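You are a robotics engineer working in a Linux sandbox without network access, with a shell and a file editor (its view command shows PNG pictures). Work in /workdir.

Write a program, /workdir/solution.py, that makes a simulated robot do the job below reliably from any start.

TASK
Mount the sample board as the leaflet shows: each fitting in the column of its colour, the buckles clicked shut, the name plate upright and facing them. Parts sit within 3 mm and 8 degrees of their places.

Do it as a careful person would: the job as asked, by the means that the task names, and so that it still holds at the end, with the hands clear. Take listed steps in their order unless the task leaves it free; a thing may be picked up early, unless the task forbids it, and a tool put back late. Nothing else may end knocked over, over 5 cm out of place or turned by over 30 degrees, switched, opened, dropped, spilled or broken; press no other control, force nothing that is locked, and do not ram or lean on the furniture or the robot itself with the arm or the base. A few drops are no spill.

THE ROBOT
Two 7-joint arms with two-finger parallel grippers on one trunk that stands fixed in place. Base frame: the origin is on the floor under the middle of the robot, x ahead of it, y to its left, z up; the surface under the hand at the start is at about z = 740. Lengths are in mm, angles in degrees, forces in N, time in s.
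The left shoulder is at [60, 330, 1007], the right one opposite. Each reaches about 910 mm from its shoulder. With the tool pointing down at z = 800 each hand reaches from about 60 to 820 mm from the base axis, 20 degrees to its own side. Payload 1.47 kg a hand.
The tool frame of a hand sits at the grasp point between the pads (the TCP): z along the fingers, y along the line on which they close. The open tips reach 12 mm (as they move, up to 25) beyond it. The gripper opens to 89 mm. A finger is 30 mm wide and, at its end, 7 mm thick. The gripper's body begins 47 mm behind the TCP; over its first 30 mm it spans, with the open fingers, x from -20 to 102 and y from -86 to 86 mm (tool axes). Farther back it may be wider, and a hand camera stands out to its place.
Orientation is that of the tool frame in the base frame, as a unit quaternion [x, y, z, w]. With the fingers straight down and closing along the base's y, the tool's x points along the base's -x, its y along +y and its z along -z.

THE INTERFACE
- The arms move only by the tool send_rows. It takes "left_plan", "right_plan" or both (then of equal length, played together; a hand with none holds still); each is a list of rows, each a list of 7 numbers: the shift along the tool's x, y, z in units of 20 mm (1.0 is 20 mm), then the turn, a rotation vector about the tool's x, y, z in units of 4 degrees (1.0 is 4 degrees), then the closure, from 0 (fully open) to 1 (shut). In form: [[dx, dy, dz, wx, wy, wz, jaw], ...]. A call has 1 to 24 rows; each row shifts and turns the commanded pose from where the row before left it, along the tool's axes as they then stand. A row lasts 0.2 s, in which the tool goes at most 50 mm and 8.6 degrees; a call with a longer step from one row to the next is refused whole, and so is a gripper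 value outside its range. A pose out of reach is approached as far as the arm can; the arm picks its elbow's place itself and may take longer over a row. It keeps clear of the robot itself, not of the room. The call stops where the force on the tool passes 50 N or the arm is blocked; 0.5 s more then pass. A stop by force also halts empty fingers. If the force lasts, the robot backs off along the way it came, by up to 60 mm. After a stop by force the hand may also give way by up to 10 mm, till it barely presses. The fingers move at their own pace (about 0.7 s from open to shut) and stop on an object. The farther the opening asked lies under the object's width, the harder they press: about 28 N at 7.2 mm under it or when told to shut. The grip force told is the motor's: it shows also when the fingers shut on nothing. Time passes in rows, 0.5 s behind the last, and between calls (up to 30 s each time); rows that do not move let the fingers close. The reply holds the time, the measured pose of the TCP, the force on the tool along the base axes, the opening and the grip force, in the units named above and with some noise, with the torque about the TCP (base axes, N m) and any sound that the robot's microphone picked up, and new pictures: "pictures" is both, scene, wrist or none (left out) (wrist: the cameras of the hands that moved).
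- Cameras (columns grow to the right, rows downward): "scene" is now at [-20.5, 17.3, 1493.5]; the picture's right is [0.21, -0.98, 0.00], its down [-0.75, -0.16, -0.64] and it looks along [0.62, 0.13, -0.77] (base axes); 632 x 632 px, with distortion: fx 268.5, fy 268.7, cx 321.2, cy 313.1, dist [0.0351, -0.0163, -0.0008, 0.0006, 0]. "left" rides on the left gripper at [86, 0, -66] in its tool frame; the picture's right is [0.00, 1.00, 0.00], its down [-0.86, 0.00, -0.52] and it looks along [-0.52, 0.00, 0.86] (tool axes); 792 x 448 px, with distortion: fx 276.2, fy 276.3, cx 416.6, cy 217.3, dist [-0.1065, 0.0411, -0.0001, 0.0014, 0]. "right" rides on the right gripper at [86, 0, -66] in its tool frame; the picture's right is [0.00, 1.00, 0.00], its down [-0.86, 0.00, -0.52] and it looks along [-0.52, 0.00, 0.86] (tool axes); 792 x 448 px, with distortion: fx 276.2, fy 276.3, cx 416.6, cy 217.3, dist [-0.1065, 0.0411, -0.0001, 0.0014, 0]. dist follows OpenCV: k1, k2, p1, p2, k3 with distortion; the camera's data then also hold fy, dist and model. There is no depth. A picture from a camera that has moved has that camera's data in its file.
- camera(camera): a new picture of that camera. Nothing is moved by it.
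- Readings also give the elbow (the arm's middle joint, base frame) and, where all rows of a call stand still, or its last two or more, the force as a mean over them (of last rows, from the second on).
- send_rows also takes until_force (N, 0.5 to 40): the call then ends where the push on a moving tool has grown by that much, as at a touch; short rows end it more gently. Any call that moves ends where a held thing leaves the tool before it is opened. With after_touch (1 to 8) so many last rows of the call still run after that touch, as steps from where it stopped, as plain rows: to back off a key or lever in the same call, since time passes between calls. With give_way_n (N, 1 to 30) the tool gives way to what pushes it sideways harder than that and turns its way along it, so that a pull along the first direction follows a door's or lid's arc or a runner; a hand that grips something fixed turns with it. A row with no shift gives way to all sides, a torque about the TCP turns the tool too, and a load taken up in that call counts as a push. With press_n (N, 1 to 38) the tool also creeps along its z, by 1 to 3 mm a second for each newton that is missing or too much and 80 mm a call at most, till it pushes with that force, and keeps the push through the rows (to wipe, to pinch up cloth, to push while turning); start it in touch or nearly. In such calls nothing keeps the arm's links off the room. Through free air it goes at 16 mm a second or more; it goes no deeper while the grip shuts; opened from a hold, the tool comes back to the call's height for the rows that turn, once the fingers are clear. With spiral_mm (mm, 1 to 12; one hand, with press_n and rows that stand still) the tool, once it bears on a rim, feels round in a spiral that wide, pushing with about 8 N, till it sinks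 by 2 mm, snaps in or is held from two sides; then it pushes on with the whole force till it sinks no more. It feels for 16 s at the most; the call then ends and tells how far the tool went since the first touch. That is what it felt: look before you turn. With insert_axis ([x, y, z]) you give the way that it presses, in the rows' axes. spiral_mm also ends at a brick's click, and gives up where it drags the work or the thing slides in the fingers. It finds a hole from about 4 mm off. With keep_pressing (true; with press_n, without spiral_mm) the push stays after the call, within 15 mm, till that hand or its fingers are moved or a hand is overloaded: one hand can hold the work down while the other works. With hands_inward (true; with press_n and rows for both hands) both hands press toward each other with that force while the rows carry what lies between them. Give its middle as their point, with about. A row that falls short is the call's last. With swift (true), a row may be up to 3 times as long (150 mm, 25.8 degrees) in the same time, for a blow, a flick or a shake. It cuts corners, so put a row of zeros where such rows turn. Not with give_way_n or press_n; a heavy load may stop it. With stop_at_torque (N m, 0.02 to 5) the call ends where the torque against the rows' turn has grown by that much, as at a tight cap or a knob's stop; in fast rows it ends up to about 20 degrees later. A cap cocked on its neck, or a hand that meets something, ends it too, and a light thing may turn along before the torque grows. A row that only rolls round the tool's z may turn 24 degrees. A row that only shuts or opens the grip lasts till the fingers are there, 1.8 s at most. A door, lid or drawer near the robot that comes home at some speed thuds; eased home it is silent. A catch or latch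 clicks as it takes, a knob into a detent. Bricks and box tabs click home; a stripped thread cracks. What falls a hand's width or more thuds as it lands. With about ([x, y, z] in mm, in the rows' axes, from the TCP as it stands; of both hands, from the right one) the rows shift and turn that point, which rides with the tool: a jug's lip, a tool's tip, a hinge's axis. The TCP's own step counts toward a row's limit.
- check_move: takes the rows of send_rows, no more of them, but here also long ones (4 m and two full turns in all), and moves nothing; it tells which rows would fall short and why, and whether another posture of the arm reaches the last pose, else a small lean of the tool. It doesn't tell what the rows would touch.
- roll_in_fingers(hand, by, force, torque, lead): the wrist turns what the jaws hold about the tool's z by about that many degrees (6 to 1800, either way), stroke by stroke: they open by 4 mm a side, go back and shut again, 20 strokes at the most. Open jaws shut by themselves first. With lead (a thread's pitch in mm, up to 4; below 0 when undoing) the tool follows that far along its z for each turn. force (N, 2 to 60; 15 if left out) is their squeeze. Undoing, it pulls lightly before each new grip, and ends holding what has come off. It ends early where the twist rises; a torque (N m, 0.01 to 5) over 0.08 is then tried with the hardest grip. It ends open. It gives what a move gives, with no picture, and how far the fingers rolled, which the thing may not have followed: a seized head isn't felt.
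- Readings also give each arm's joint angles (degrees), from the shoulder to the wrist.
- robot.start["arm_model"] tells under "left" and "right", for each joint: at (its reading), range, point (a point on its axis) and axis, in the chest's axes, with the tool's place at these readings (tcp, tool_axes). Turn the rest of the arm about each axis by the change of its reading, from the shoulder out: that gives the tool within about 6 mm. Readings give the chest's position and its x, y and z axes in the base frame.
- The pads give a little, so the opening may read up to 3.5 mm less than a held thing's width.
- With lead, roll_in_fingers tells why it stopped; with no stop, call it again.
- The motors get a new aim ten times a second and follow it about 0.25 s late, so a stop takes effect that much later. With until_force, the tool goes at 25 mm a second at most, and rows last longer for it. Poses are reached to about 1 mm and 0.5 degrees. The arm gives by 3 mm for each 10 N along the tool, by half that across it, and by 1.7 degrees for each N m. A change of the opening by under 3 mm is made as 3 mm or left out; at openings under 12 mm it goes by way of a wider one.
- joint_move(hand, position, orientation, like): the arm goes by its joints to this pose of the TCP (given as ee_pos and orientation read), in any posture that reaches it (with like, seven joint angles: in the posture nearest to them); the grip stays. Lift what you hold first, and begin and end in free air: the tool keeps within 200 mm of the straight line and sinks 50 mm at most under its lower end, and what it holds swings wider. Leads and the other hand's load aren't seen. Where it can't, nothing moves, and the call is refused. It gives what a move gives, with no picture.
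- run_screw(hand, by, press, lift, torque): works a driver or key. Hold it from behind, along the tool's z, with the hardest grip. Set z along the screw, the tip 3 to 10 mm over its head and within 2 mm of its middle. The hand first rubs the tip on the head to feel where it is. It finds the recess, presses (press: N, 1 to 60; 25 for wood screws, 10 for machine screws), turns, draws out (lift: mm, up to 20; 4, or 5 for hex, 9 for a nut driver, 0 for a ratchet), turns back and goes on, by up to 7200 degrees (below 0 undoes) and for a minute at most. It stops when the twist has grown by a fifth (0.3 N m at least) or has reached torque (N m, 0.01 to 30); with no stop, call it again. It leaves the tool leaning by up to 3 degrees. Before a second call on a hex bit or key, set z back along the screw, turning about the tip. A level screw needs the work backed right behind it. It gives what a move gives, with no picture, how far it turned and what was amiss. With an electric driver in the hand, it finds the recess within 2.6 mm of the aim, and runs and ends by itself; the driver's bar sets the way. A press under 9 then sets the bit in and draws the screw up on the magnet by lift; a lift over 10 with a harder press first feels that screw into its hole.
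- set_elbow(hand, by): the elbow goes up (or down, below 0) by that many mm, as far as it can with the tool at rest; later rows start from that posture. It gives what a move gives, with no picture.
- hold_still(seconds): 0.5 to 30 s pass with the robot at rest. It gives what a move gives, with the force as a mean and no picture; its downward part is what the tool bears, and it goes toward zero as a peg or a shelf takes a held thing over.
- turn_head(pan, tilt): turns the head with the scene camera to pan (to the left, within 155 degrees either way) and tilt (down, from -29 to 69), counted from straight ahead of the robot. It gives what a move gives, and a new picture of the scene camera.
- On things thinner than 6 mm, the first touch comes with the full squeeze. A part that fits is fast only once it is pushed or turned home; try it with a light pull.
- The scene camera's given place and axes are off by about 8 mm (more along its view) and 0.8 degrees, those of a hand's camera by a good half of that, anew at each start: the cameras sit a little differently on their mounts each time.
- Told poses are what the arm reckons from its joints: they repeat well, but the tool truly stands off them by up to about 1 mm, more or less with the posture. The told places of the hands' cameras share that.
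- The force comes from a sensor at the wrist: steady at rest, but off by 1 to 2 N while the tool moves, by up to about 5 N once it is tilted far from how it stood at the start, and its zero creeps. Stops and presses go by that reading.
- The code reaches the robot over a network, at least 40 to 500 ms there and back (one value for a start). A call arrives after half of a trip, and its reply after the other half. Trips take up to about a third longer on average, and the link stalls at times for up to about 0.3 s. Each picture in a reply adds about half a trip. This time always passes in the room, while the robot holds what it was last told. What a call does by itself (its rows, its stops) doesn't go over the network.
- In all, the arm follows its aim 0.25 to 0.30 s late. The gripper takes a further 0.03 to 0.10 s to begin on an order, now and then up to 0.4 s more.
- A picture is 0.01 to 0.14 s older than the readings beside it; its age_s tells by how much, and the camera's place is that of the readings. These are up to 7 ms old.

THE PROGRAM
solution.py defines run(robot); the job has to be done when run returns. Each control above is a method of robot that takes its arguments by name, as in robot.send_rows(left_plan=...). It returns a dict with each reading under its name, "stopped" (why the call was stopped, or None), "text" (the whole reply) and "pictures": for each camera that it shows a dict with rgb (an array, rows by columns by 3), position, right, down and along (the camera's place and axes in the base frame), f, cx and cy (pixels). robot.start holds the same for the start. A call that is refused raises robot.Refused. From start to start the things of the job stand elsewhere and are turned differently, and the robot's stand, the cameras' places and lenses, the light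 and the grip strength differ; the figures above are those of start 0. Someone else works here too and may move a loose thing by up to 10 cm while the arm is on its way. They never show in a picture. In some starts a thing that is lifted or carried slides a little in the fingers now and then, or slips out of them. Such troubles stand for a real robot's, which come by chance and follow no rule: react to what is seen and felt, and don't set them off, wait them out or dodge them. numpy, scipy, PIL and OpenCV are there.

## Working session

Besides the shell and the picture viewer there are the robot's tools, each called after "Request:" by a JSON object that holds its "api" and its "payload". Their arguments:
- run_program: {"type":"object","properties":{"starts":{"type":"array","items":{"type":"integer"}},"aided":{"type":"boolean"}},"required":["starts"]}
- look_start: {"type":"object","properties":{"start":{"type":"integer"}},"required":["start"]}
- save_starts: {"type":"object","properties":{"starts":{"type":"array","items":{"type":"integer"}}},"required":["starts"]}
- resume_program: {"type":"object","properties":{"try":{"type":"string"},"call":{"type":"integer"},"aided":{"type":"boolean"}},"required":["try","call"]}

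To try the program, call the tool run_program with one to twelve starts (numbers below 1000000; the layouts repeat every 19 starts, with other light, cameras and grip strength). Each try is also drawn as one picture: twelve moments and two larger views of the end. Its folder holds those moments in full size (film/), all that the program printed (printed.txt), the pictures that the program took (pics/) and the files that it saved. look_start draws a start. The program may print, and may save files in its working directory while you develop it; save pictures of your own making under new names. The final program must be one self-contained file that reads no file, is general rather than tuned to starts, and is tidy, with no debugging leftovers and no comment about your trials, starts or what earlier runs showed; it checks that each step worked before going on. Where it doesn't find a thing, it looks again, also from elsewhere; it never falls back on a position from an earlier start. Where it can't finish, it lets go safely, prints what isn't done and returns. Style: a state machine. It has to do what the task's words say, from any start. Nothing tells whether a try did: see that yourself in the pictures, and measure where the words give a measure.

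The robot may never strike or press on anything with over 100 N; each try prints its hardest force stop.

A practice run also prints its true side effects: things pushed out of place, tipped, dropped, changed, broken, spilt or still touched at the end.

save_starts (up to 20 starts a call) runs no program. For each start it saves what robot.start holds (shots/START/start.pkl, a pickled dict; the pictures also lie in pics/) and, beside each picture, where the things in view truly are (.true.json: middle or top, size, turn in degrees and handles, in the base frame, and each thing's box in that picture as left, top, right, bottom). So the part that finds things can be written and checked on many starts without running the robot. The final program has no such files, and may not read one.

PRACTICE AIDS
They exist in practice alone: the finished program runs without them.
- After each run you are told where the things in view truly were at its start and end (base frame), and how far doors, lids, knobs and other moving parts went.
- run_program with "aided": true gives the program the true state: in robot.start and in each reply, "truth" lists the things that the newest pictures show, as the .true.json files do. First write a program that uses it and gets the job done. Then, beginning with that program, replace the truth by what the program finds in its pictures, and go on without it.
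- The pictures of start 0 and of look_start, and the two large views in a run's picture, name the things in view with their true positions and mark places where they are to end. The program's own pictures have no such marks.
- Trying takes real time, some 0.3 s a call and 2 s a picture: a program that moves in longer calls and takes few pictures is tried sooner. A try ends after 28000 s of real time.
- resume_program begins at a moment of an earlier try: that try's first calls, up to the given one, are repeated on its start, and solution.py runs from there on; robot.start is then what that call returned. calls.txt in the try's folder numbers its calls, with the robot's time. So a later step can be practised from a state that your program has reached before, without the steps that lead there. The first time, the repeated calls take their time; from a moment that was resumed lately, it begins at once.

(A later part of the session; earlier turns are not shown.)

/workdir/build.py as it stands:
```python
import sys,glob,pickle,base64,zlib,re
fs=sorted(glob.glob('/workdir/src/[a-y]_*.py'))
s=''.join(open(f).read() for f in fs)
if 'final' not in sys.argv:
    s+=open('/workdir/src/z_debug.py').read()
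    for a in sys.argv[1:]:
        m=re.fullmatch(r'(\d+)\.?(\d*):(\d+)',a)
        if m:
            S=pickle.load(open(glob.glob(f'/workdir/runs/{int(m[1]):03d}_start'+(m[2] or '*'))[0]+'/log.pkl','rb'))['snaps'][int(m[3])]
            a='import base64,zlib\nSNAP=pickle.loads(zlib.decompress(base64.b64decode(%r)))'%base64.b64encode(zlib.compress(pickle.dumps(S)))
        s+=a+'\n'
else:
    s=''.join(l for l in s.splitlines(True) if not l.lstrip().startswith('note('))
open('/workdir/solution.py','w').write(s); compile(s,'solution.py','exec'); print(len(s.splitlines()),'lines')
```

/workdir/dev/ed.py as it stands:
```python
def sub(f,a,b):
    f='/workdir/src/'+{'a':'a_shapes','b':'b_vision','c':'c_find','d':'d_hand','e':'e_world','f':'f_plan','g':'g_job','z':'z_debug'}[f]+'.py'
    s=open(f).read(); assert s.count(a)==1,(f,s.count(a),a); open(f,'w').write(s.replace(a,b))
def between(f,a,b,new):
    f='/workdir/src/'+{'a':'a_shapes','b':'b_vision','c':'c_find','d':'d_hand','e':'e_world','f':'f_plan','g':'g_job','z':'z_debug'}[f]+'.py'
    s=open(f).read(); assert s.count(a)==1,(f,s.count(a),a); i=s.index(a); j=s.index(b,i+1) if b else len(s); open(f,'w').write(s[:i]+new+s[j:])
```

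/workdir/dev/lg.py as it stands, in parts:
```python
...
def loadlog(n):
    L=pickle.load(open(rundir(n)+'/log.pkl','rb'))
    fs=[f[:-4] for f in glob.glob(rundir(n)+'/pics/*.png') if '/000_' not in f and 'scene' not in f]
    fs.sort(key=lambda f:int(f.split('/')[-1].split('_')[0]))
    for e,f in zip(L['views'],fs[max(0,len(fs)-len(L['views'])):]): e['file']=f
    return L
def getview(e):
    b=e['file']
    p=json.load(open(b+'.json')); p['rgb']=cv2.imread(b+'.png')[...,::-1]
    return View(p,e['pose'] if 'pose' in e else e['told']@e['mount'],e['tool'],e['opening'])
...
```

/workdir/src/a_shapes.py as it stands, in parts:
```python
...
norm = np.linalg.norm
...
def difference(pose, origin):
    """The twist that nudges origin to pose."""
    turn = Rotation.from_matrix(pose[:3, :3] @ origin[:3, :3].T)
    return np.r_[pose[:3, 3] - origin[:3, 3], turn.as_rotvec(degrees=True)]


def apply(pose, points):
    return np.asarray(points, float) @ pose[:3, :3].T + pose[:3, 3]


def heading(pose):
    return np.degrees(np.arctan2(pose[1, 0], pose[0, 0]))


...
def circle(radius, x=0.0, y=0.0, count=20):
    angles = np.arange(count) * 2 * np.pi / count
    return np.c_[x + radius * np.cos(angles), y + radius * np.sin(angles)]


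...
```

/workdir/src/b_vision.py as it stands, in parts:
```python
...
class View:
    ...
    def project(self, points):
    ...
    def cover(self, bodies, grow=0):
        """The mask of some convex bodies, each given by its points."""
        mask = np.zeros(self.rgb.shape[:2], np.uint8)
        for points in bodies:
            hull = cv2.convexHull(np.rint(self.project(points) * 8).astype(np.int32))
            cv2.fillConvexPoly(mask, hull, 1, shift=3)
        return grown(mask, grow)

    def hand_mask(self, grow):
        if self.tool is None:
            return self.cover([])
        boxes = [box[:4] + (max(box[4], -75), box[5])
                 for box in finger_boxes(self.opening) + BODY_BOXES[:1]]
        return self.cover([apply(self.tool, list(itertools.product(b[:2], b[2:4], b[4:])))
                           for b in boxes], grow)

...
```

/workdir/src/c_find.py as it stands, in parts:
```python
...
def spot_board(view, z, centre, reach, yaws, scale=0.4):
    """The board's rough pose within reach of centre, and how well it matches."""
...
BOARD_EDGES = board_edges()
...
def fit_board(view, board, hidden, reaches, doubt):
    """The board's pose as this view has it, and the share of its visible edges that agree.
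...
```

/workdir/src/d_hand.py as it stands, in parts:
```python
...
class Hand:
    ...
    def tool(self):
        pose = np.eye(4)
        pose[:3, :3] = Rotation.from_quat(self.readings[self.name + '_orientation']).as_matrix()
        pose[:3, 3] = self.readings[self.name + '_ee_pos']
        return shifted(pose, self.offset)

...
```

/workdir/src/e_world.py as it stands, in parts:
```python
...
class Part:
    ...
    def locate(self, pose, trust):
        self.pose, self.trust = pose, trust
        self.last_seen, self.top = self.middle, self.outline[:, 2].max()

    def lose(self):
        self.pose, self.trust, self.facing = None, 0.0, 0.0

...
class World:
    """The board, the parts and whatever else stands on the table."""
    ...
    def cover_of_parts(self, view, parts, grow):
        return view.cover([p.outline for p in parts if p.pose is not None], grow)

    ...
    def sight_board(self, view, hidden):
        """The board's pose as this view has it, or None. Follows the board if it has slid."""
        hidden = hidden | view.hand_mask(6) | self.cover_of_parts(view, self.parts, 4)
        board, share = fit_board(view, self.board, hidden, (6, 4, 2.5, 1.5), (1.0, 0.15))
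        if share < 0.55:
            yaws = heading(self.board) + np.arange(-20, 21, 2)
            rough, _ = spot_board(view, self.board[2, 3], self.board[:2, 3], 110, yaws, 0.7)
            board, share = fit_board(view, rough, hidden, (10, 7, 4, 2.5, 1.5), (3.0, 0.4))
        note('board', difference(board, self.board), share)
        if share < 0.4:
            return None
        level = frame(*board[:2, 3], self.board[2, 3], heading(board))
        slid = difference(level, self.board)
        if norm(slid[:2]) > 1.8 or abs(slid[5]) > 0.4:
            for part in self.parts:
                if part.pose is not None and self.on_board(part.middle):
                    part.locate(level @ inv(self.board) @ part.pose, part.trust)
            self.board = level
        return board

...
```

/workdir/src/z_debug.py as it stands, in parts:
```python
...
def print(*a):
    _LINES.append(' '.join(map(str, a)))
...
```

View /workdir/runs/034_start212/film.png

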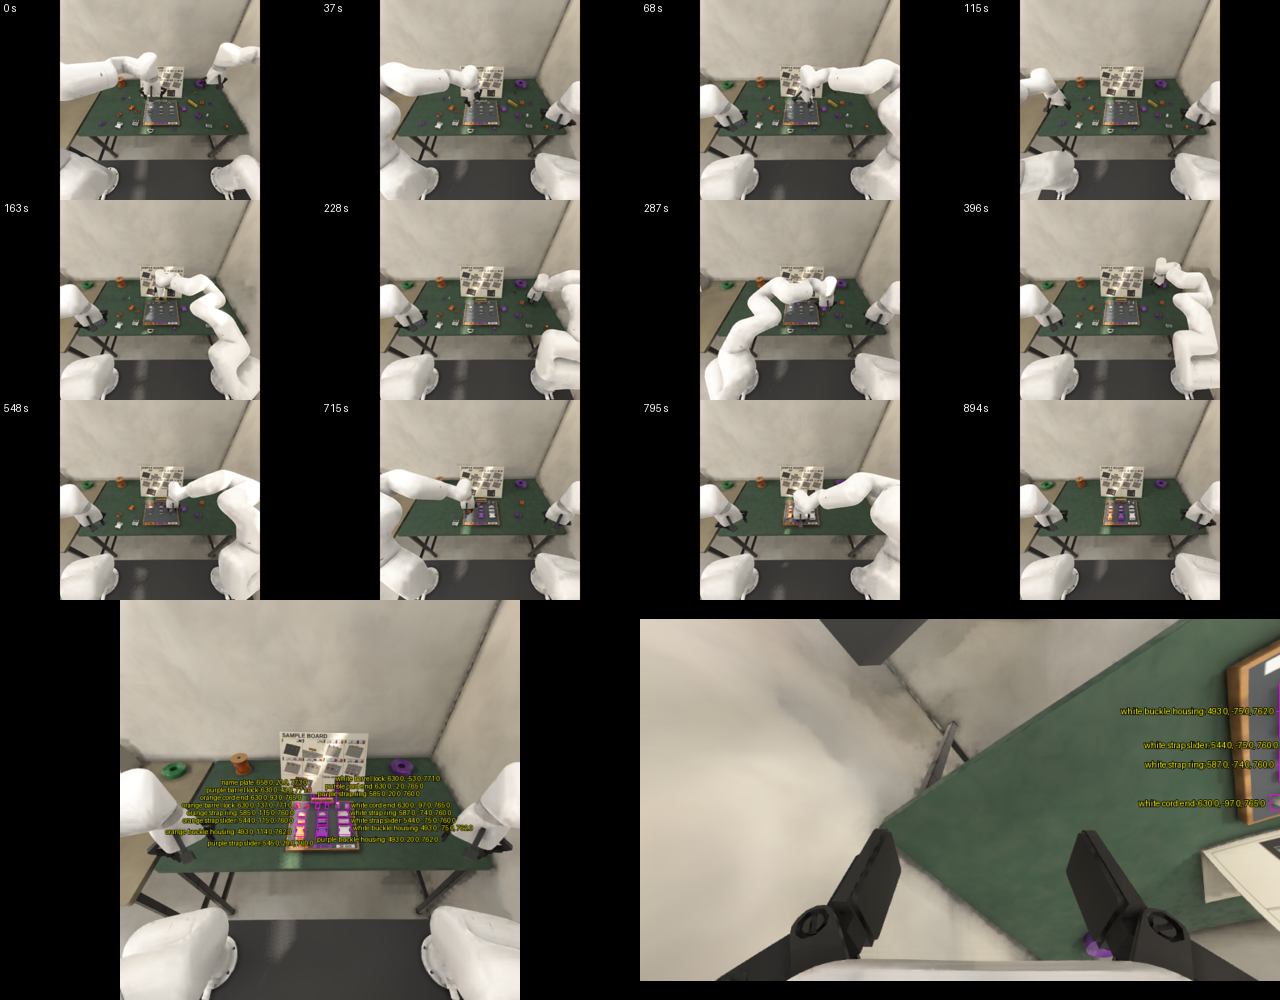

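```bash
cd /workdir && grep -n -B6 -A3 "seated" runs/034_start299/log.txt | grep -v "^--" | awk 'length<220' | grep "seated\|grasp\|seat \|board" | cut -c1-190 | head -90
```

```text
35-    grasped 10.0 10.0 [0.23 0.02 0.   0.   0.   0.11] [ 0.24 -0.1  -0.13  0.    0.    0.11] [-0.2 -0.3  0.2]
36-[58-61] t=127 cpu=0.0 grasp name plate right J=[23, 48, 1, 78, -1, 54, -71]
37-    board [ 0.27  1.37  0.62 -0.19 -0.17 -0.51] 0.766
39:    seated (0, 0) [ 0.28  0.44  0.33  0.03  0.17 -0.02] [ 0.1 -0.3  0.4] 10.0
40-[66-70] t=140 cpu=0.0 seat name plate right J=[34, 51, 3, 65, -3, 64, -52]
41-    board [-0.34  0.25  0.68 -0.11 -0.09 -0.15] 0.881
42-    board [-0.45 -2.03 -0.15 -0.13 -0.14  0.47] 0.889
53-    grasped 16.0 16 [-0.21 -0.07  0.    0.    0.    0.  ] [-0.1  -0.4  -0.52  0.    0.   -0.04] [-0.2 -0.3  0. ]
54-[84-87] t=177 cpu=0.0 grasp white barrel lock right J=[15, 6, 0, 147, 0, 27, -94]
55-    board [-0.45  1.57  0.82  0.2   0.03 -0.41] 0.705
57:    seated (0, 0) [ 0.1   0.21 -0.42 -0.2  -0.14  0.27] [-0.5 -0.5  2. ] 16.0
58-[92-96] t=190 cpu=0.0 seat white barrel lock right J=[32, 37, 0, 90, 0, 52, -148]
59-    board [ 0.26  0.19  0.48  0.01  0.02 -0.19] 0.736
60-    board [ 0.25  0.1   0.53  0.03  0.01 -0.11] 0.804
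68-    grasped 16.0 16 [ 0.07  0.12  0.    0.    0.   -0.  ] [ 0.18 -0.05 -0.12  0.08 -0.14 -0.09] [-0.2 -0.4  0. ]
69-[105-108] t=211 cpu=0.0 grasp purple barrel lock right J=[-5, 18, 0, 130, 0, 32, -154]
70-    board [ 0.13  0.2   0.32  0.05 -0.   -0.14] 0.688
72:    seated (0, 0) [ 0.3   0.34  5.76 -0.3   0.08  0.12] [-0.2 -0.6  0.4] 16.0
73:    seated (1.1, 0) [ 0.5   0.23 -0.54 -0.19 -0.03  0.12] [ 0.  -0.4  1.7] 16.0
74-[113-120] t=231 cpu=0.0 seat purple barrel lock right J=[38, 49, 2, 70, -2, 61, -140]
75-    board [ 0.13  0.18  0.12  0.02 -0.04 -0.15] 0.764
76-    board [ 0.25 -0.58  0.43  0.03 -0.02 -0.08] 0.882
91-    grasped 16.0 16 [-0.01 -0.23 -0.   -0.    0.   -0.  ] [ 0.03 -0.23 -0.21 -0.01 -0.23 -0.04] [0.6 0.3 0.4]
92-[144-147] t=297 cpu=0.0 grasp orange barrel lock left J=[37, 20, 2, 124, -1, 37, -144]
93-    board [ 1.64 -1.69  0.1  -0.17 -0.06  0.36] 0.769
95:    seated (0, 0) [ 0.53 -0.34  0.25 -0.06  0.06 -0.21] [0.9 0.5 0.7] 16.0
96-[152-156] t=311 cpu=0.0 seat orange barrel lock left J=[14, 24, 1, 112, 0, 44, -164]
97-    board [ 0.14  0.   -0.05 -0.05 -0.03  0.12] 0.849
98-    board [-1.64  1.25  0.07  0.1  -0.02 -0.43] 0.849
106-    grasped 15.2 15.7 [-0.02  0.09  0.    0.   -0.    0.  ] [ 0.25  0.15  0.1  -0.01  0.11  0.06] [0.4 0.3 0.5]
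107-[167-170] t=338 cpu=0.0 grasp white cord end left J=[12, -11, -3, 170, -1, 22, -154]
108-    board [-0.36 -1.02 -0.04 -0.08 -0.02  0.39] 0.688
110:    seated (0, 0) [ 0.38 -0.44 -0.06  0.18 -0.09 -0.15] [0.3 0.2 1. ] 15.2
111-[175-179] t=353 cpu=0.0 seat white cord end left J=[35, 44, 1, 81, -1, 56, -143]
112-    board [-0.27 -0.89 -0.1  -0.12 -0.02  0.41] 0.783
119-    grasped 15.6 15.7 [ 0.08  0.15  0.   -0.    0.   -0.  ] [0.12 0.08 0.1  0.14 0.08 0.09] [1.1 0.2 0.7]
120-[185-188] t=367 cpu=0.0 grasp purple cord end left J=[59, 25, 4, 120, -3, 35, -146]
121-    board [ 0.76 -0.19 -0.08 -0.05 -0.07  0.12] 0.781
123:    seated (0, 0) [ 0.35 -0.15  0.05 -0.03 -0.07 -0.09] [0.5 0.5 0.8] 15.6
124-[193-197] t=382 cpu=0.0 seat purple cord end left J=[27, 34, 1, 97, -1, 49, -150]
125-    board [ 0.85 -0.35 -0.27 -0.06 -0.07  0.12] 0.861
132-    grasped 15.2 15.7 [0.17 0.   0.   0.   0.   0.  ] [ 0.09  0.06  0.4  -0.   -0.16  0.  ] [0.7 0.1 0.8]
133-[203-206] t=419 cpu=0.0 grasp orange cord end left J=[57, 28, 0, 116, 0, 36, 146]
134-    board [ 1.71 -0.28 -0.12 -0.09 -0.11  0.07] 0.811
136:    seated (0, 0) [ 0.37  0.07 -0.03 -0.   -0.03 -0.18] [0.  0.4 0.7] 15.2
137-[211-215] t=434 cpu=0.0 seat orange cord end left J=[21, 27, -1, 108, 0, 44, 155]
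138-    board [ 1.66 -0.34  0.08 -0.06 -0.09  0.07] 0.907
145-    grasped 47.2 47.0 [ 0.34  0.01  0.   -0.   -0.   -0.03] [ 0.31  0.16  0.85 -0.06 -0.04 -0.03] [-0.3  0.1  0.5]
146-[221-224] t=448 cpu=0.0 grasp white strap ring left J=[4, 35, 0, 104, 15, 41, 85]
147-    board [ 0.38  0.23  0.02 -0.05 -0.06  0.12] 0.761
149:    seated (0, 0) [ 0.32 -0.64 -0.34  0.14  0.1   0.12] [-0.7  0.5  2.2] 47.2
150-[229-233] t=462 cpu=0.0 seat white strap ring left J=[34, 40, 1, 86, 6, 63, 33]
151-    board [ 0.53  0.13  0.02 -0.06 -0.13  0.11] 0.838
158-    grasped 27.6 27.62 [0.12 0.12 0.   0.   0.   0.04] [ 0.19  0.05 -0.17  0.    0.    0.04] [0.5 0.9 0.8]
159-[239-242] t=477 cpu=0.0 grasp purple strap ring left J=[-7, 8, -7, 147, 2, 25, 120]
160-    board [ 1.14  0.26 -0.03 -0.03 -0.12 -0.02] 0.93
162:    seated (0, 0) [ 0.67 -0.25  0.13  0.27 -0.12  0.01] [0.4 0.6 1.6] 27.6
163-[247-251] t=491 cpu=0.0 seat purple strap ring left J=[29, 25, -1, 111, 0, 44, 119]
164-    board [ 1.21  0.27 -0.15 -0.09 -0.09 -0.02] 0.933
171-    grasped 34.1 34.0 [ 0.64 -0.38 -0.    0.   -0.    0.06] [ 0.61 -0.52 -0.06  0.1   0.06  0.06] [-0.1  0.7  1.2]
172-[257-260] t=506 cpu=0.0 grasp orange strap ring left J=[-2, 37, -1, 99, 1, 44, 56]
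173-    board [ 1.53  0.14 -0.04 -0.01 -0.09  0.04] 0.919
175:    seated (0, 0) [ 0.54 -0.39  0.1   0.12 -0.08 -0.03] [0.2 0.8 1.2] 34.1
176-[265-269] t=522 cpu=0.0 seat orange strap ring left J=[17, 19, 2, 122, -1, 40, -160]
177-    board [ 1.94  0.05 -0.15  0.01 -0.1   0.07] 0.902
184-    grasped 46.0 46.0 [-0.07  0.01 -0.    0.   -0.   -0.  ] [-0.15 -0.52 -0.04 -0.16  0.01 -0.  ] [ 0.  -0.6  0.1]
185-[276-279] t=538 cpu=0.0 grasp white strap slider right J=[-12, 13, 1, 140, -1, 27, -94]
186-    board [159.38  -8.26  -1.85  -0.02   0.12  -0.12] 0.102
188:    seated (0, 0) [ 0.48 -0.58  8.5   0.1   0.05 -0.06] [ 0.  -0.5  0.2] 46.0
189:    seated (1.1, 0) [-0.12  0.02  7.7   0.22  0.05 -0.06] [-0.1 -0.5  0.3] 46.0
190:    seated (-1.1, 0) [ 0.18  0.31  8.5   0.1   0.05 -0.06] [ 0.  -0.6  0.3] 46.0
191:    seated (0, 1.1) [ 0.29  0.22  8.7   0.1   0.05 -0.06] [ 0.4 -0.7  0.1] 46.0
192:    seated (0, -1.1) [ 0.48  0.42  8.7   0.1   0.05 -0.06] [ 0.2 -0.6  0.4] 46.0
193:    seated (1.1, 1.1) [ 0.09  0.02  7.8   0.1   0.05 -0.06] [-0.3 -0.8  0.2] 46.0
194:    seated (-1.1, 1.1) [-0.11  0.21  8.7   0.1   0.05 -0.06] [ 0.2 -0.6  0.5] 46.0
195:    seated (-1.1, -1.1) [ 0.08 -0.19  8.8   0.22  0.05 -0.06] [ 0.2 -0.1  0.2] 46.0
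196:    seated (1.1, -1.1) [ 0.58  0.42  8.3   0.22  0.05 -0.06] [ 0.5 -0.4  0.2] 46.0
197:    seated (2.3, 0) [ 0.58  0.33  0.21  0.1   0.05 -0.06] [ 0.1 -0.7  0.5] 46.0
198-[284-315] t=586 cpu=0.1 seat white strap slider right J=[31, 24, 4, 114, -2, 42, -144]
199-    board [-0.76  1.13 -0.    0.16  0.   -0.27] 0.614
206-    grasped 24.1 24.0 [ 0.02 -0.13  0.    0.   -0.    0.03] [ 0.01 -0.09 -0.47 -0.13  0.22  0.03] [ 0.3 -0.7  0.2]
207-[321-324] t=598 cpu=0.0 grasp purple strap slider right J=[60, 30, 2, 111, -1, 39, -124]
208-    board [-0.75  1.39  0.45 -0.18  0.03 -0.48] 0.718
210:    seated (0, 0) [ 0.49  0.2  -0.64 -0.06  0.03 -0.25] [ 0.7 -0.4  1.5] 24.1
211-[329-333] t=612 cpu=0.0 seat purple strap slider right J=[41, 34, 2, 98, -1, 49, -46]
212-    board [-0.28 -0.07  0.49 -0.12  0.01 -0.13] 0.927
219-    grasped 32.8 33.0 [-0.    0.28  0.    0.    0.   -0.06] [-0.07  0.23  0.29  0.12 -0.11 -0.06] [0.2 0.6 1.6]
220-[341-344] t=633 cpu=0.0 grasp orange strap slider left J=[3, 25, 2, 120, -2, 35, 6]
221-    board [ 0.79 -0.92 -0.12 -0.1  -0.02  0.2 ] 0.648
223:    seated (0, 0) [-0.12 -0.76  7.59  0.1   0.02 -0.13] [0.2 0.6 1.5] 32.8
```

```bash
cd /workdir && grep -n -B12 -A22 "STOP 137" runs/034_start275/log.txt | cut -c1-200; echo; grep -n -B14 -A6 "pinned" runs/034_start217/log.txt | cut -c1-200; grep "^    purple strap slider" runs/034_start217/log.txt
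```

```text
71-[118-122] t=248 cpu=0.0 seat purple barrel lock right J=[34, 42, 2, 82, -1, 56, -144]
72-    board [-0.14 -0.08  0.19 -0.01  0.03 -0.09] 0.713
73-    board [ 0.12 -0.3  -0.02 -0.01  0.02 -0.09] 0.763
74-    track purple barrel lock [-0.22  0.58  0.    0.    0.    0.  ] 0.83 0.918
75-    track purple barrel lock [-0.18  0.09  0.    0.    0.    0.  ] 0.836 0.943
76-    confirm purple barrel lock [True, True] [0.78 2.62] 0.872
77-[122-128] t=255 cpu=0.5 verify purple barrel lock right J=[35, 34, 3, 88, -2, 58, -142]
78-    track orange barrel lock [1.19 0.55 0.   0.   0.   0.  ] 0.93 0.967
79-[128-131] t=262 cpu=0.7 approach orange barrel lock right J=[-8, -20, 0, 160, 0, 41, -12]
80-    plan mounts cost 0.952 gripyaw 180 pitch 0 open 28.0 facing 0.849 [ 365.51 -375.24  740.      0.      0.      4.77]
81-    grasped 16.0 16 [ 0.02 -0.24 -0.   -0.    0.    0.  ] [-0.08 -0.39 -0.5   0.22  0.24  0.04] [ 0.4 -0.1 -0.4]
82-[131-134] t=269 cpu=0.0 grasp orange barrel lock right J=[-8, -6, -1, 162, 0, 24, -14]
83:    STOP 137 send_rows stopped in row 1 (right hand): the held thing left the tool; the commanded pose is now the measured one
84-[134-138] t=276 cpu=0.0 carry orange barrel lock right J=[41, 56, 2, 53, -2, 71, -137]
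85-The orange barrel lock slipped out of the fingers.
86-[138-138] t=276 cpu=0.0 dropped orange barrel lock right J=[41, 56, 2, 53, -2, 71, -137]
87-    track orange barrel lock [-0.55 -0.29  0.    0.    0.    0.  ] -0.262 0.0
88-    track orange barrel lock [0.53 0.39 0.   0.   0.   0.  ] 0.291 0.0
89-    track orange barrel lock [ 0.86 -0.86  0.    0.    0.    0.  ] 0.256 0.068
90-    pinned orange barrel lock [591.95 153.59 764.  ] 0.918 278.004 [584.19 157.29 763.25 -32.28  83.72   8.77]
91-[138-145] t=290 cpu=3.9 search orange barrel lock right J=[41, 54, -2, 54, 2, 72, 99]
92-[145-147] t=306 cpu=1.1 approach orange barrel lock left J=[8, 52, 0, 60, 19, 97, 32]
93-    plan RELAY [670.1  160.   746.46] cost 12.531 gripyaw 210 pitch -35 open 27.985 facing 0.0 [584.19 157.29 763.25 -32.28  83.72   8.77]
94-    grasped 16.0 15.985 [-0.15  0.3   0.    0.   -0.    0.  ] [-0.26  0.18  0.23  0.19 -0.17 -0.04] [0.  0.1 0. ]
95-[147-150] t=312 cpu=0.0 grasp orange barrel lock left J=[9, 56, 0, 62, 19, 91, 30]
96-[150-156] t=323 cpu=0.1 carry orange barrel lock left J=[14, 33, 5, 116, -143, 29, 155]
97-[156-159] t=328 cpu=0.0 set_down orange barrel lock left J=[15, 30, 3, 117, -141, 26, 154]
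98-    pinned orange barrel lock [674.22 160.   748.  ] 0.919 416.2 [669.45 159.74 739.03  -0.14  -0.98  -4.63]
99-[159-169] t=351 cpu=2.7 search orange barrel lock left J=[14, 42, -1, 75, 1, 63, 53]
100-    track orange barrel lock [-0.39 -0.01  0.    0.    0.    0.  ] 0.955 1.0
101-[169-174] t=364 cpu=0.3 approach orange barrel lock left J=[16, 39, 0, 83, 0, 59, -160]
102-    plan mounts cost 1.421 gripyaw 15 pitch 0 open 28.0 facing 0.886 [668.81 159.78 740.     0.     0.    -9.93]
103-    grasped 16.0 16 [-0.    0.01  0.    0.    0.    0.  ] [ 0.09  0.02  0.08  0.    0.   -0.14] [-0.1  0.1  0.5]
104-[174-177] t=372 cpu=0.0 grasp orange barrel lock left J=[15, 44, 0, 85, 0, 50, -159]
105-    board [ 0.09 -0.85  0.29 -0.07  0.02  0.04] 0.752

175-    plan mounts cost 2.454 gripyaw 180 pitch 0 open 58.0 facing 0.0 [ 326.13 -339.21  740.      0.      0.     18.38]
176-    grasped 46.1 46.0 [-0.1   0.31  0.   -0.    0.   -0.19] [-0.01  0.33 -0.33 -0.04  0.23 -0.19] [-0.2  0.5  0.4]
177-[272-275] t=474 cpu=0.0 grasp white strap slider right J=[-2, -11, 0, 170, 0, 21, -20]
178-    board [-0.19  0.16  0.37  0.13 -0.   -0.24] 0.706
179-[275-280] t=483 cpu=0.1 carry white strap slider right J=[37, 19, 1, 124, -1, 37, -141]
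180-    seated (0, 0) [ 0.21  0.41 -0.35 -0.1  -0.12  0.16] [-0.3 -0.1  0.2] 46.1
181-[280-284] t=489 cpu=0.0 seat white strap slider right J=[37, 18, 2, 124, -1, 38, -141]
182-    board [ 0.14  0.25  0.02  0.08  0.   -0.33] 0.914
183-    track white strap slider [0.2  0.38 0.   0.   0.   0.43] 0.889 0.826
184-    confirm white strap slider [True] [0.43 0.43] 0.0
185-[284-286] t=491 cpu=0.2 verify white strap slider right J=[37, 15, 2, 123, -1, 41, -141]
186-    track purple strap slider [0.5  0.32 0.   0.   0.   0.38] 0.304 0.936
187-[286-290] t=496 cpu=0.4 approach purple strap slider right J=[30, -20, -2, 159, -1, 41, -118]
188-    plan mounts cost 3.464 gripyaw 180 pitch 0 open 52.0 facing 0.0 None
189:    pinned purple strap slider [264.61 257.62 748.  ] 0.966 669.297 [267.5  258.94 738.91  -0.76   0.1  174.5 ]
190-[290-333] t=583 cpu=7.5 search purple strap slider right J=[-13, -44, -2, 156, -2, 67, -158]
191-    track purple strap slider [-0.26  0.09  0.    0.    0.    0.31] 0.977 0.954
192-[333-336] t=594 cpu=0.5 approach purple strap slider left J=[20, -45, -1, 175, -1, 50, -166]
193-    plan mounts cost 1.608 gripyaw 180 pitch 0 open 52.0 facing 0.0 [267.21 259.03 740.     0.     0.   174.81]
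194-    grasped 40.0 40.0 [-0.   -0.05 -0.    0.    0.    0.15] [-0.21 -0.03 -0.02 -0.01 -0.11  0.15] [-0.2 -0.2  0.3]
195-[336-339] t=599 cpu=0.0 grasp purple strap slider left J=[22, -22, -4, 179, -5, 23, -163]
    purple strap slider [268.71 260.64 740.   173.6 ] 0.931 0.0
```

```bash
cd /workdir && cat dev/lg.py | head -60; sed -n 1,50p src/z_debug.py; grep -h "^    board" runs/03[34]_start*/log.txt runs/026_start*/log.txt | awk '{print $NF}' | sort -n | head -30 | tr '\n' ' '
```

```text
import sys,glob,json,pickle,time
exec(''.join(open(f).read() for f in sorted(glob.glob('/workdir/src/[a-g]_*.py'))))
np.set_printoptions(precision=2,suppress=True,linewidth=200)
def note(*a): print(*a)
def rundir(n):
    n=str(n); r,_,s=n.partition('.')
    return glob.glob(f'/workdir/runs/{int(r):03d}_start'+(s or '*'))[0]
def loadlog(n):
    L=pickle.load(open(rundir(n)+'/log.pkl','rb'))
    fs=[f[:-4] for f in glob.glob(rundir(n)+'/pics/*.png') if '/000_' not in f and 'scene' not in f]
    fs.sort(key=lambda f:int(f.split('/')[-1].split('_')[0]))
    for e,f in zip(L['views'],fs[max(0,len(fs)-len(L['views'])):]): e['file']=f
    return L
def getview(e):
    b=e['file']
    p=json.load(open(b+'.json')); p['rgb']=cv2.imread(b+'.png')[...,::-1]
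    return View(p,e['pose'] if 'pose' in e else e['told']@e['mount'],e['tool'],e['opening'])
W0=World(); PART={p.name:p for p in W0.parts}
def truth(e,name):
    t=[t for t in e['truth'] or [] if t['name']==name]
    return (t[0]['centre'],t[0].get('yaw'),t[0].get('tilt')) if t else None
def overlay(v,things,c,half=60,z=3,label=''):
    c=np.clip(np.array(c).astype(int),half,v.size-half); box=np.r_[c-half,c+half]
    big=cv2.resize(crop(v.rgb,box),None,fx=z,fy=z,interpolation=cv2.INTER_CUBIC)
    v2=View.__new__(View); v2.__dict__.update(v.__dict__); v2.focal=v.focal*z; v2.centre=(v.centre+.5)*z-.5
    for (S,P),col in zip(things,[(0,255,255),(255,0,0),(0,255,0),(255,255,0)]):
        s=paint(v2,S,P,box*z,1)[...,:3]@np.float32([1,.6,.3]); e=cv2.Laplacian(s,cv2.CV_32F)<-0.2
        big[e]=big[e]*0.45+np.array(col)*0.55
    big=np.ascontiguousarray(np.clip(big,0,255).astype(np.uint8)); cv2.putText(big,label,(2,12),0,0.45,(255,255,0),1)
    return big
def sheet(tiles,cols=4,out='v/a.png'):
    tiles=list(tiles)
    while len(tiles)%cols: tiles.append(tiles[0]*0)
    cv2.imwrite('/workdir/'+out,np.vstack([np.hstack(tiles[i:i+cols]) for i in range(0,len(tiles),cols)])[...,::-1])


import pickle, time, traceback
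np.set_printoptions(precision=2, suppress=True, linewidth=220)
LOG = {'views': [], 'notes': []}
import builtins
_LINES = []
def print(*a):
    _LINES.append(' '.join(map(str, a)))
def note(*a):
    print('   ', *[np.round(to_twist(x), 2) if isinstance(x, np.ndarray) and x.shape == (4, 4) else round(float(x), 3) if isinstance(x, (float, np.floating)) else x for x in a])
class Spy:
    def __init__(s, r): s.r = r; s.start = r.start; s.Refused = r.Refused; s.n = 0; s.truth = None
    def __getattr__(s, k):
        def call(**kw):
            s.n += 1; rep = getattr(s.r, k)(**kw)
            if rep.get('truth'): s.truth = rep['truth']
            st = rep.get('stopped')
            LOG.setdefault('calls',{})[s.n]=(k,kw,{a:b for a,b in rep.items() if a not in ('pictures','truth','text')})
            if st and 'as much as was asked' not in st: print('    STOP', s.n, k, st[:260])
            if 'fell short' in rep.get('text', '') or 'out of reach' in rep.get('text', ''): print('    SHORT', s.n, rep['text'][:300])
            if rep.get('heard'): print('    SOUND', s.n, rep['heard'])
            return rep
        return call
_look = Hand.look
def _dlook(self):
    v = _look(self); J = JOB
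    LOG['views'].append(dict(call=self.robot.n, hand=self.name, state=J.state_name, pose=v.pose, tool=v.tool, opening=v.opening, board=J.world.board,
        part=J.part.name if J.part else None, held=J.held if J.world.held else None, truth=self.robot.truth,
        parts={p.name: (p.pose, p.mounted) for p in J.world.parts}))
    return v
Hand.look = _dlook
def snapshot(J):
    w=J.world
    return dict(board=w.board, leaflet=w.leaflet, tall=w.tall.astype('f'), clutter=w.clutter.astype('f'), maps=[np.packbits(m) for m in (w.mat,w.seen,w.sharp)],
        parts=[{k:v for k,v in p.__dict__.items() if k not in ('shape','grips','cloud','place','turns','yaws')} for p in w.parts],
        hands=[dict(offset=h.offset,camera=h.camera,jaw=h.jaw,aim=h.aim,parked=h.parked) for h in J.hands],
        start={k:J.robot.start[k] for k in ('arm_model','chest position')})
def restore(J,S):
    w=J.world; w.board,w.leaflet,w.tall,w.clutter=S['board'],S['leaflet'],S['tall'],S['clutter']
    w.mat,w.seen,w.sharp=[np.unpackbits(m)[:w.mat.size].reshape(w.mat.shape)>0 for m in S['maps']]
    for p,d in zip(w.parts,S['parts']):
        p.__dict__.update(d)
        if p.pose is not None: p.locate(p.pose,p.trust)
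    for h,d in zip(J.hands,S['hands']): h.__dict__.update(d)
def run(robot):
    global JOB
    robot = Spy(robot)
    if SNAP: robot.start=dict(robot.start,**SNAP['start'],pictures={n:dict(position=(0,0,0),right=(1,0,0),down=(0,1,0),along=(0,0,1),rgb=np.zeros((448,792,3),'u1'),f=276.2,cx=416.6,cy=217.3,dist=[-0.1065,0.0411,0,0,0]) for n in ('left','right')}); robot.n=SNAP['call']
    J = JOB = Job(robot); state = J.clear_arms; LOG['snaps']={}
0.102 0.6 0.614 0.633 0.639 0.645 0.646 0.648 0.653 0.656 0.663 0.682 0.685 0.686 0.686 0.688 0.688 0.695 0.696 0.7 0.7 0.705 0.706 0.707 0.708 0.709 0.711 0.712 0.713 0.713 
```

```bash
cd /workdir && cat > /tmp/t.py <<'E'
exec(open('/workdir/dev/lg.py').read())
L=loadlog('34.299')
e=[e for e in L['views'] if 279<=e['call']<=284 and e['state']=='carry'][0]
v=getview(e); W=World(); W.board=e['board']
for p in W.parts:
    P,m=e['parts'][p.name]
    if P is not None: p.locate(P,1)
    p.mounted=m
part=PART[e['part']]
hidden=v.cover([apply(v.tool@e['held'],part.shape.points)],6)|v.hand_mask(6)|W.cover_of_parts(v,W.parts,4)
for reaches,doubt in (((6,4,2.5,1.5),(1.0,.15)),((10,7,4,2.5,1.5),(3,.4)),((8,6,4,2.5,1.5),(2,.3))):
    b,s=fit_board(v,W.board,hidden.copy(),reaches,doubt); print(difference(b,W.board),s)
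yaws = heading(W.board) + np.arange(-20, 21, 2)
r,s=spot_board(v, W.board[2, 3], W.board[:2, 3], 110, yaws, 0.7); print(difference(r,W.board),s)
im=v.rgb.copy(); im[hidden]*=0.5
for q in v.project(apply(W.board,BOARD_EDGES[0])): cv2.circle(im,tuple(np.rint(q).astype(int).tolist()),1,(0,255,255),-1)
cv2.imwrite('/workdir/v/a.png',cv2.resize(im,None,fx=1.6,fy=1.6)[...,::-1])
E
python /tmp/t.py
```

```text
[-0.96  1.34  0.3   0.12  0.02 -0.07] 0.4811320754716981
[-1.4   1.34  0.79  0.16  0.08 -0.62] 0.9433962264150944
[-1.4   1.33  0.78  0.19  0.07 -0.57] 0.9150943396226415
[158.57  -7.14   0.     0.     0.     0.  ] 0.2234608680009842[ WARN:0@1.295] global loadsave.cpp:1063 imwrite_ Unsupported depth image for selected encoder is fallbacked to CV_8U.
```

View /workdir/v/a.png

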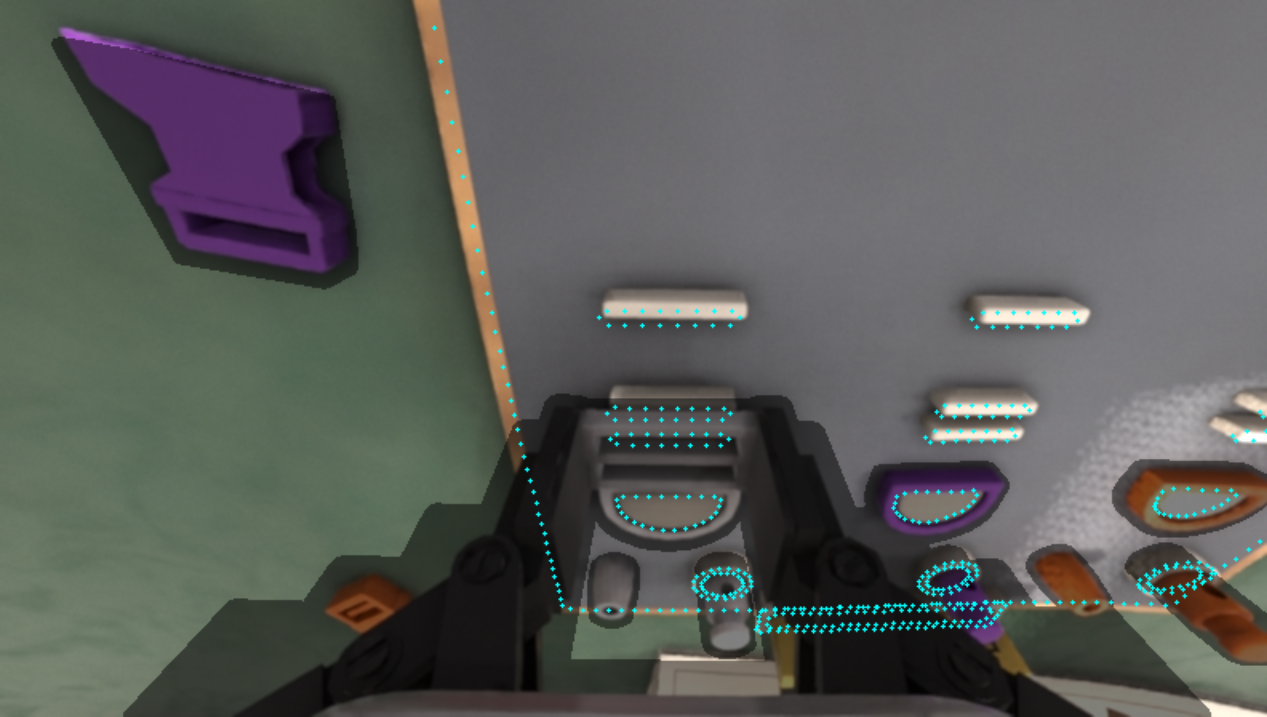

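```bash
cd /workdir && cat > /tmp/t.py <<'E'
exec(open('/workdir/dev/lg.py').read())
W=World()
rows=[]
for n in ('34.299','34.212','34.308','34.322','34.275','34.217','26.210','26.235'):
  L=loadlog(n)
  for e in L['views']:
    if e['state']!='carry': continue
    v=getview(e); W.board=e['board']
    for p in W.parts:
        P,m=e['parts'][p.name]
        if P is not None: p.locate(P,1)
        else: p.lose()
        p.mounted=m
    part=PART[e['part']]
    hidden=v.cover([apply(v.tool@e['held'],part.shape.points)],6)|v.hand_mask(6)|W.cover_of_parts(v,W.parts,4)
    b,s=fit_board(v,W.board,hidden.copy(),(6,4,2.5,1.5),(1.0,.15))
    b2,s2=fit_board(v,W.board,hidden.copy(),(10,7,4,2.5,1.5),(3,.4))
    d=difference(b2@part.place,b@part.place)
    rows.append((s,s2,norm(d[:2])))
    if s<0.68 or norm(d[:2])>0.5: print(n,e['call'],e['part'],round(s,2),round(s2,2),d, difference(b@part.place,W.board@part.place)[:2])
r=np.array(rows); print(len(r),np.median(r,0),np.percentile(r,[5,95],axis=0))
E
python /tmp/t.py; grep -h "camera" runs/034_start*/log.txt | cut -c1-150
```

```text
34.299 284 white strap slider 0.48 0.94 [-1.35 -0.07  0.41  0.05  0.06 -0.55] [-1.07  1.33]
34.299 349 orange strap slider 0.65 0.93 [-0.61 -0.04  0.36  0.03  0.04  0.31] [ 0.46 -0.9 ]
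34.299 487 orange buckle prong 0.64 1.0 [ 0.97 -0.06  0.08 -0.04  0.19 -0.34] [1.24 0.27]
34.322 138 purple barrel lock 0.63 0.61 [ 0.02  0.05 -0.02 -0.03 -0.02 -0.02] [0.12 0.12]
34.322 214 purple cord end 0.65 0.66 [ 0.05  0.01 -0.06 -0.06  0.06 -0.09] [0.59 0.34]
34.322 412 orange buckle housing 0.93 0.97 [ 0.71 -0.01  0.22  0.03  0.13 -0.08] [1.62 0.08]
34.322 487 orange buckle prong 0.6 0.99 [ 0.94 -0.    0.06 -0.06  0.14 -0.38] [1.24 0.62]
34.275 97 white barrel lock 0.66 0.71 [-0.05 -0.01  0.02 -0.03  0.06 -0.05] [-0.34 -0.1 ]
34.217 466 purple buckle prong 0.97 1.0 [-0.01  0.52  0.02 -0.18 -0.01 -0.16] [ 0.27 -0.18]
26.235 367 white strap slider 0.69 0.98 [-0.55 -0.02  0.3  -0.15 -0.01 -0.32] [-1.09  1.61]
152 [0.86 0.89 0.04] [[0.68 0.71 0.01]
 [1.   1.   0.46]]
    camera [-2.42 -0.79  0.32  0.22  0.29 -0.05 -2.69  0.06  0.1 ] 0.422 5
    camera [-3.48  5.84  0.6  -0.2  -0.05 -0.37 -0.01 -0.22 -0.14] 0.549 5
    camera [-0.16 -3.04  5.87  0.54  0.53 -0.57  5.6  -1.21  0.44] 0.466 5
    camera [-5.68  4.37  0.05 -0.08  0.12  0.27 -0.72 -1.51 -0.44] 0.5 5
    camera [-0.77  4.12  1.04  0.39 -0.11 -0.47  2.52 -2.34  0.27] 0.746 5
    camera [ 1.72  0.92  8.73 -0.11  0.3  -0.68 -0.82  0.33 -0.14] 0.674 5
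    camera [ 0.51  0.91 -2.21  0.02  0.58 -0.91 -5.12 -0.26  0.45] 0.787 5
    camera [-0.62 -0.23 -3.96  0.25 -0.18 -0.17  0.08 -0.44 -0.57] 0.987 5
    camera [-2.69 -0.37 -2.2  -0.06  0.06  0.02 -0.22 -2.23  0.08] 0.522 5
    camera [ 2.46 -3.61 -8.28  0.08 -0.06 -0.2   0.4  -0.55  0.09] 0.674 5
    camera [-2.12 -3.23  0.67 -0.28  0.41 -0.62 -2.43  0.33  0.52] 0.891 5
    camera [-0.29  1.14 -1.5  -0.17 -0.31 -0.04 -0.03 -0.68 -0.46] 0.688 5
```

```bash
cd /workdir && python - <<'E'
exec(open('dev/ed.py').read())
sub('e',"""        board, share = fit_board(view, self.board, hidden, (6, 4, 2.5, 1.5), (1.0, 0.15))
        if share < 0.55:
            yaws = heading(self.board) + np.arange(-20, 21, 2)
            rough, _ = spot_board(view, self.board[2, 3], self.board[:2, 3], 110, yaws, 0.7)
            board, share = fit_board(view, rough, hidden, (10, 7, 4, 2.5, 1.5), (3.0, 0.4))
""","""        tight, loose = ((6, 4, 2.5, 1.5), (1.0, 0.15)), ((10, 7, 4, 2.5, 1.5), (3.0, 0.4))
        fits = [fit_board(view, self.board, hidden, *limits) for limits in (tight, loose)]
        if max(share for _, share in fits) < 0.55:
            yaws = heading(self.board) + np.arange(-20, 21, 2)
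            rough, _ = spot_board(view, self.board[2, 3], self.board[:2, 3], 110, yaws, 0.7)
            fits.append(fit_board(view, rough, hidden, *loose))
        board, share = fits[0] if fits[0][1] > 0.9 else max(fits, key=lambda fit: fit[1])
""")
E
sed -i 's/board, share = fits\[0\] if fits\[0\]\[1\] > 0.9 else max(fits, key=lambda fit: fit\[1\])/board, share = max(fits, key=lambda fit: fit[1])/' src/e_world.py
python build.py final && python -m pyflakes solution.py 2>/dev/null; awk 'length>110' solution.py | wc -l; awk 'length>110 {print FILENAME":"NR": "length}' solution.py | head -40; python - <<'E'
import ast,re
s=open('/workdir/solution.py').read(); t=ast.parse(s)
names=set()
for n in ast.walk(t):
    if isinstance(n,(ast.FunctionDef,ast.ClassDef)): names.add(n.name)
for n in t.body:
    if isinstance(n,ast.Assign):
        for x in ast.walk(n.targets[0]):
            if isinstance(x,ast.Name): names.add(x.id)
for n in ast.walk(t):
    if isinstance(n,ast.Attribute) and isinstance(n.ctx,ast.Store): names.add(n.attr)
print([n for n in names if len(re.findall(r'\b'+n+r'\b',s))<2])
# unused locals
for f in ast.walk(t):
    if isinstance(f,ast.FunctionDef):
        st={x.id for x in ast.walk(f) if isinstance(x,ast.Name) and isinstance(x.ctx,ast.Store)}|{a.arg for a in f.args.args}
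        ld={x.id for x in ast.walk(f) if isinstance(x,ast.Name) and isinstance(x.ctx,ast.Load)}
        u=st-ld-{'_','self'}
        if u: print(f.name,u)
E
```

```text
2428 lines
18
solution.py:299: 111
solution.py:800: 111
solution.py:825: 116
solution.py:838: 122
solution.py:1342: 111
solution.py:1377: 112
solution.py:1412: 111
solution.py:1456: 116
solution.py:1514: 114
solution.py:1656: 111
solution.py:1667: 112
solution.py:1787: 116
solution.py:1864: 113
solution.py:1894: 112
solution.py:1895: 113
solution.py:1922: 111
solution.py:1972: 112
solution.py:2204: 113
[]
```

```bash
cd /workdir && awk 'length>110 {print NR": "$0}' solution.py
```

```text
299: BOARD_PIECES = ([(slab(BOARD_OUTLINE, -BOARD_THICKNESS, 0), 'orange'), (slab(FIELD_OUTLINE, -0.1, 0), 'field')]
800:         wall = np.where(classes['white'], 0.8, np.where(grown(drawn(view, scenery, ['field']), 2), -0.15, 0.6))
825:     boxes = [box_around(view, centre + 80 * np.vstack([np.eye(3), -np.eye(3)])[[0, 1, 3, 4]], 20) for view in views]
838:             column, row = np.clip(np.rint(offsets + own[:2] - box[:2]), 0, np.array(scores.shape[::-1]) - 1).astype(int).T
1342:         mat = cv2.morphologyEx(view.classes['mat'].astype(np.uint8), cv2.MORPH_OPEN, np.ones((3, 3), np.uint8))
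1377:             y, z = np.meshgrid(np.linspace(-1, 1, 55) * LEAFLET_HALF_WIDTH, np.arange(0, LEAFLET_HEIGHT + 1, 9))
1412:         pose, score = fit_shape([view], shape, raised(pose, -sag), freedoms, self.backdrop(part, pose), rounds)
1456:             weight = plain ** 2 / (plain ** 2 + part.facing ** 2 + 1e-9) if abs(turn) < 15 else plain >= part.facing
1514:             if len(fits) < 4 and all(norm(points[:, None] - other, axis=-1).min(1).mean() > 1 for other in tried):
1656:             ways = [(pitch, 0) for pitch in (0, 15, -15, 35, -35, 55, -55)] + [(0, 10), (0, -10)] * (not angle)
1667:                                  + (abs(pitch) + norm(split_turn(tool)[1])) / 20 + (7 - depth + abs(aside)) / 2)
1787:         goals = sorted((spot @ stance for spot in self.free_spots(footprint + margin * np.sign(footprint), points)),
1864:             way = [hand.within_reach(hand.downward((limit, *pose[1:3, 3]), np.clip(hand.winding(pose), 10, 340)))
1894:                 pose = hand.within_reach(frame(x, y, self.world.carry_height() + 15, yaw) @ frame(-back) @ DOWN)
1895:                 if hand.reaches(pose) and clearance(pose, JAW_SPAN, tall) >= 15 and hand.would_see(pose, points):
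1922:         return sorted([option[:2] for option in chosen], key=lambda way: (way[0].side, way[0].winding(way[1])))
1972:             height = self.world.carry_height(max(-(hand.load @ pose[2, :3]).min() for pose in (hand.aim, goal)))
2204:             if not self.travel(hand, hand.within_reach(raised(tool, max(0, world.carry_height() - tool[2, 3])))):
```

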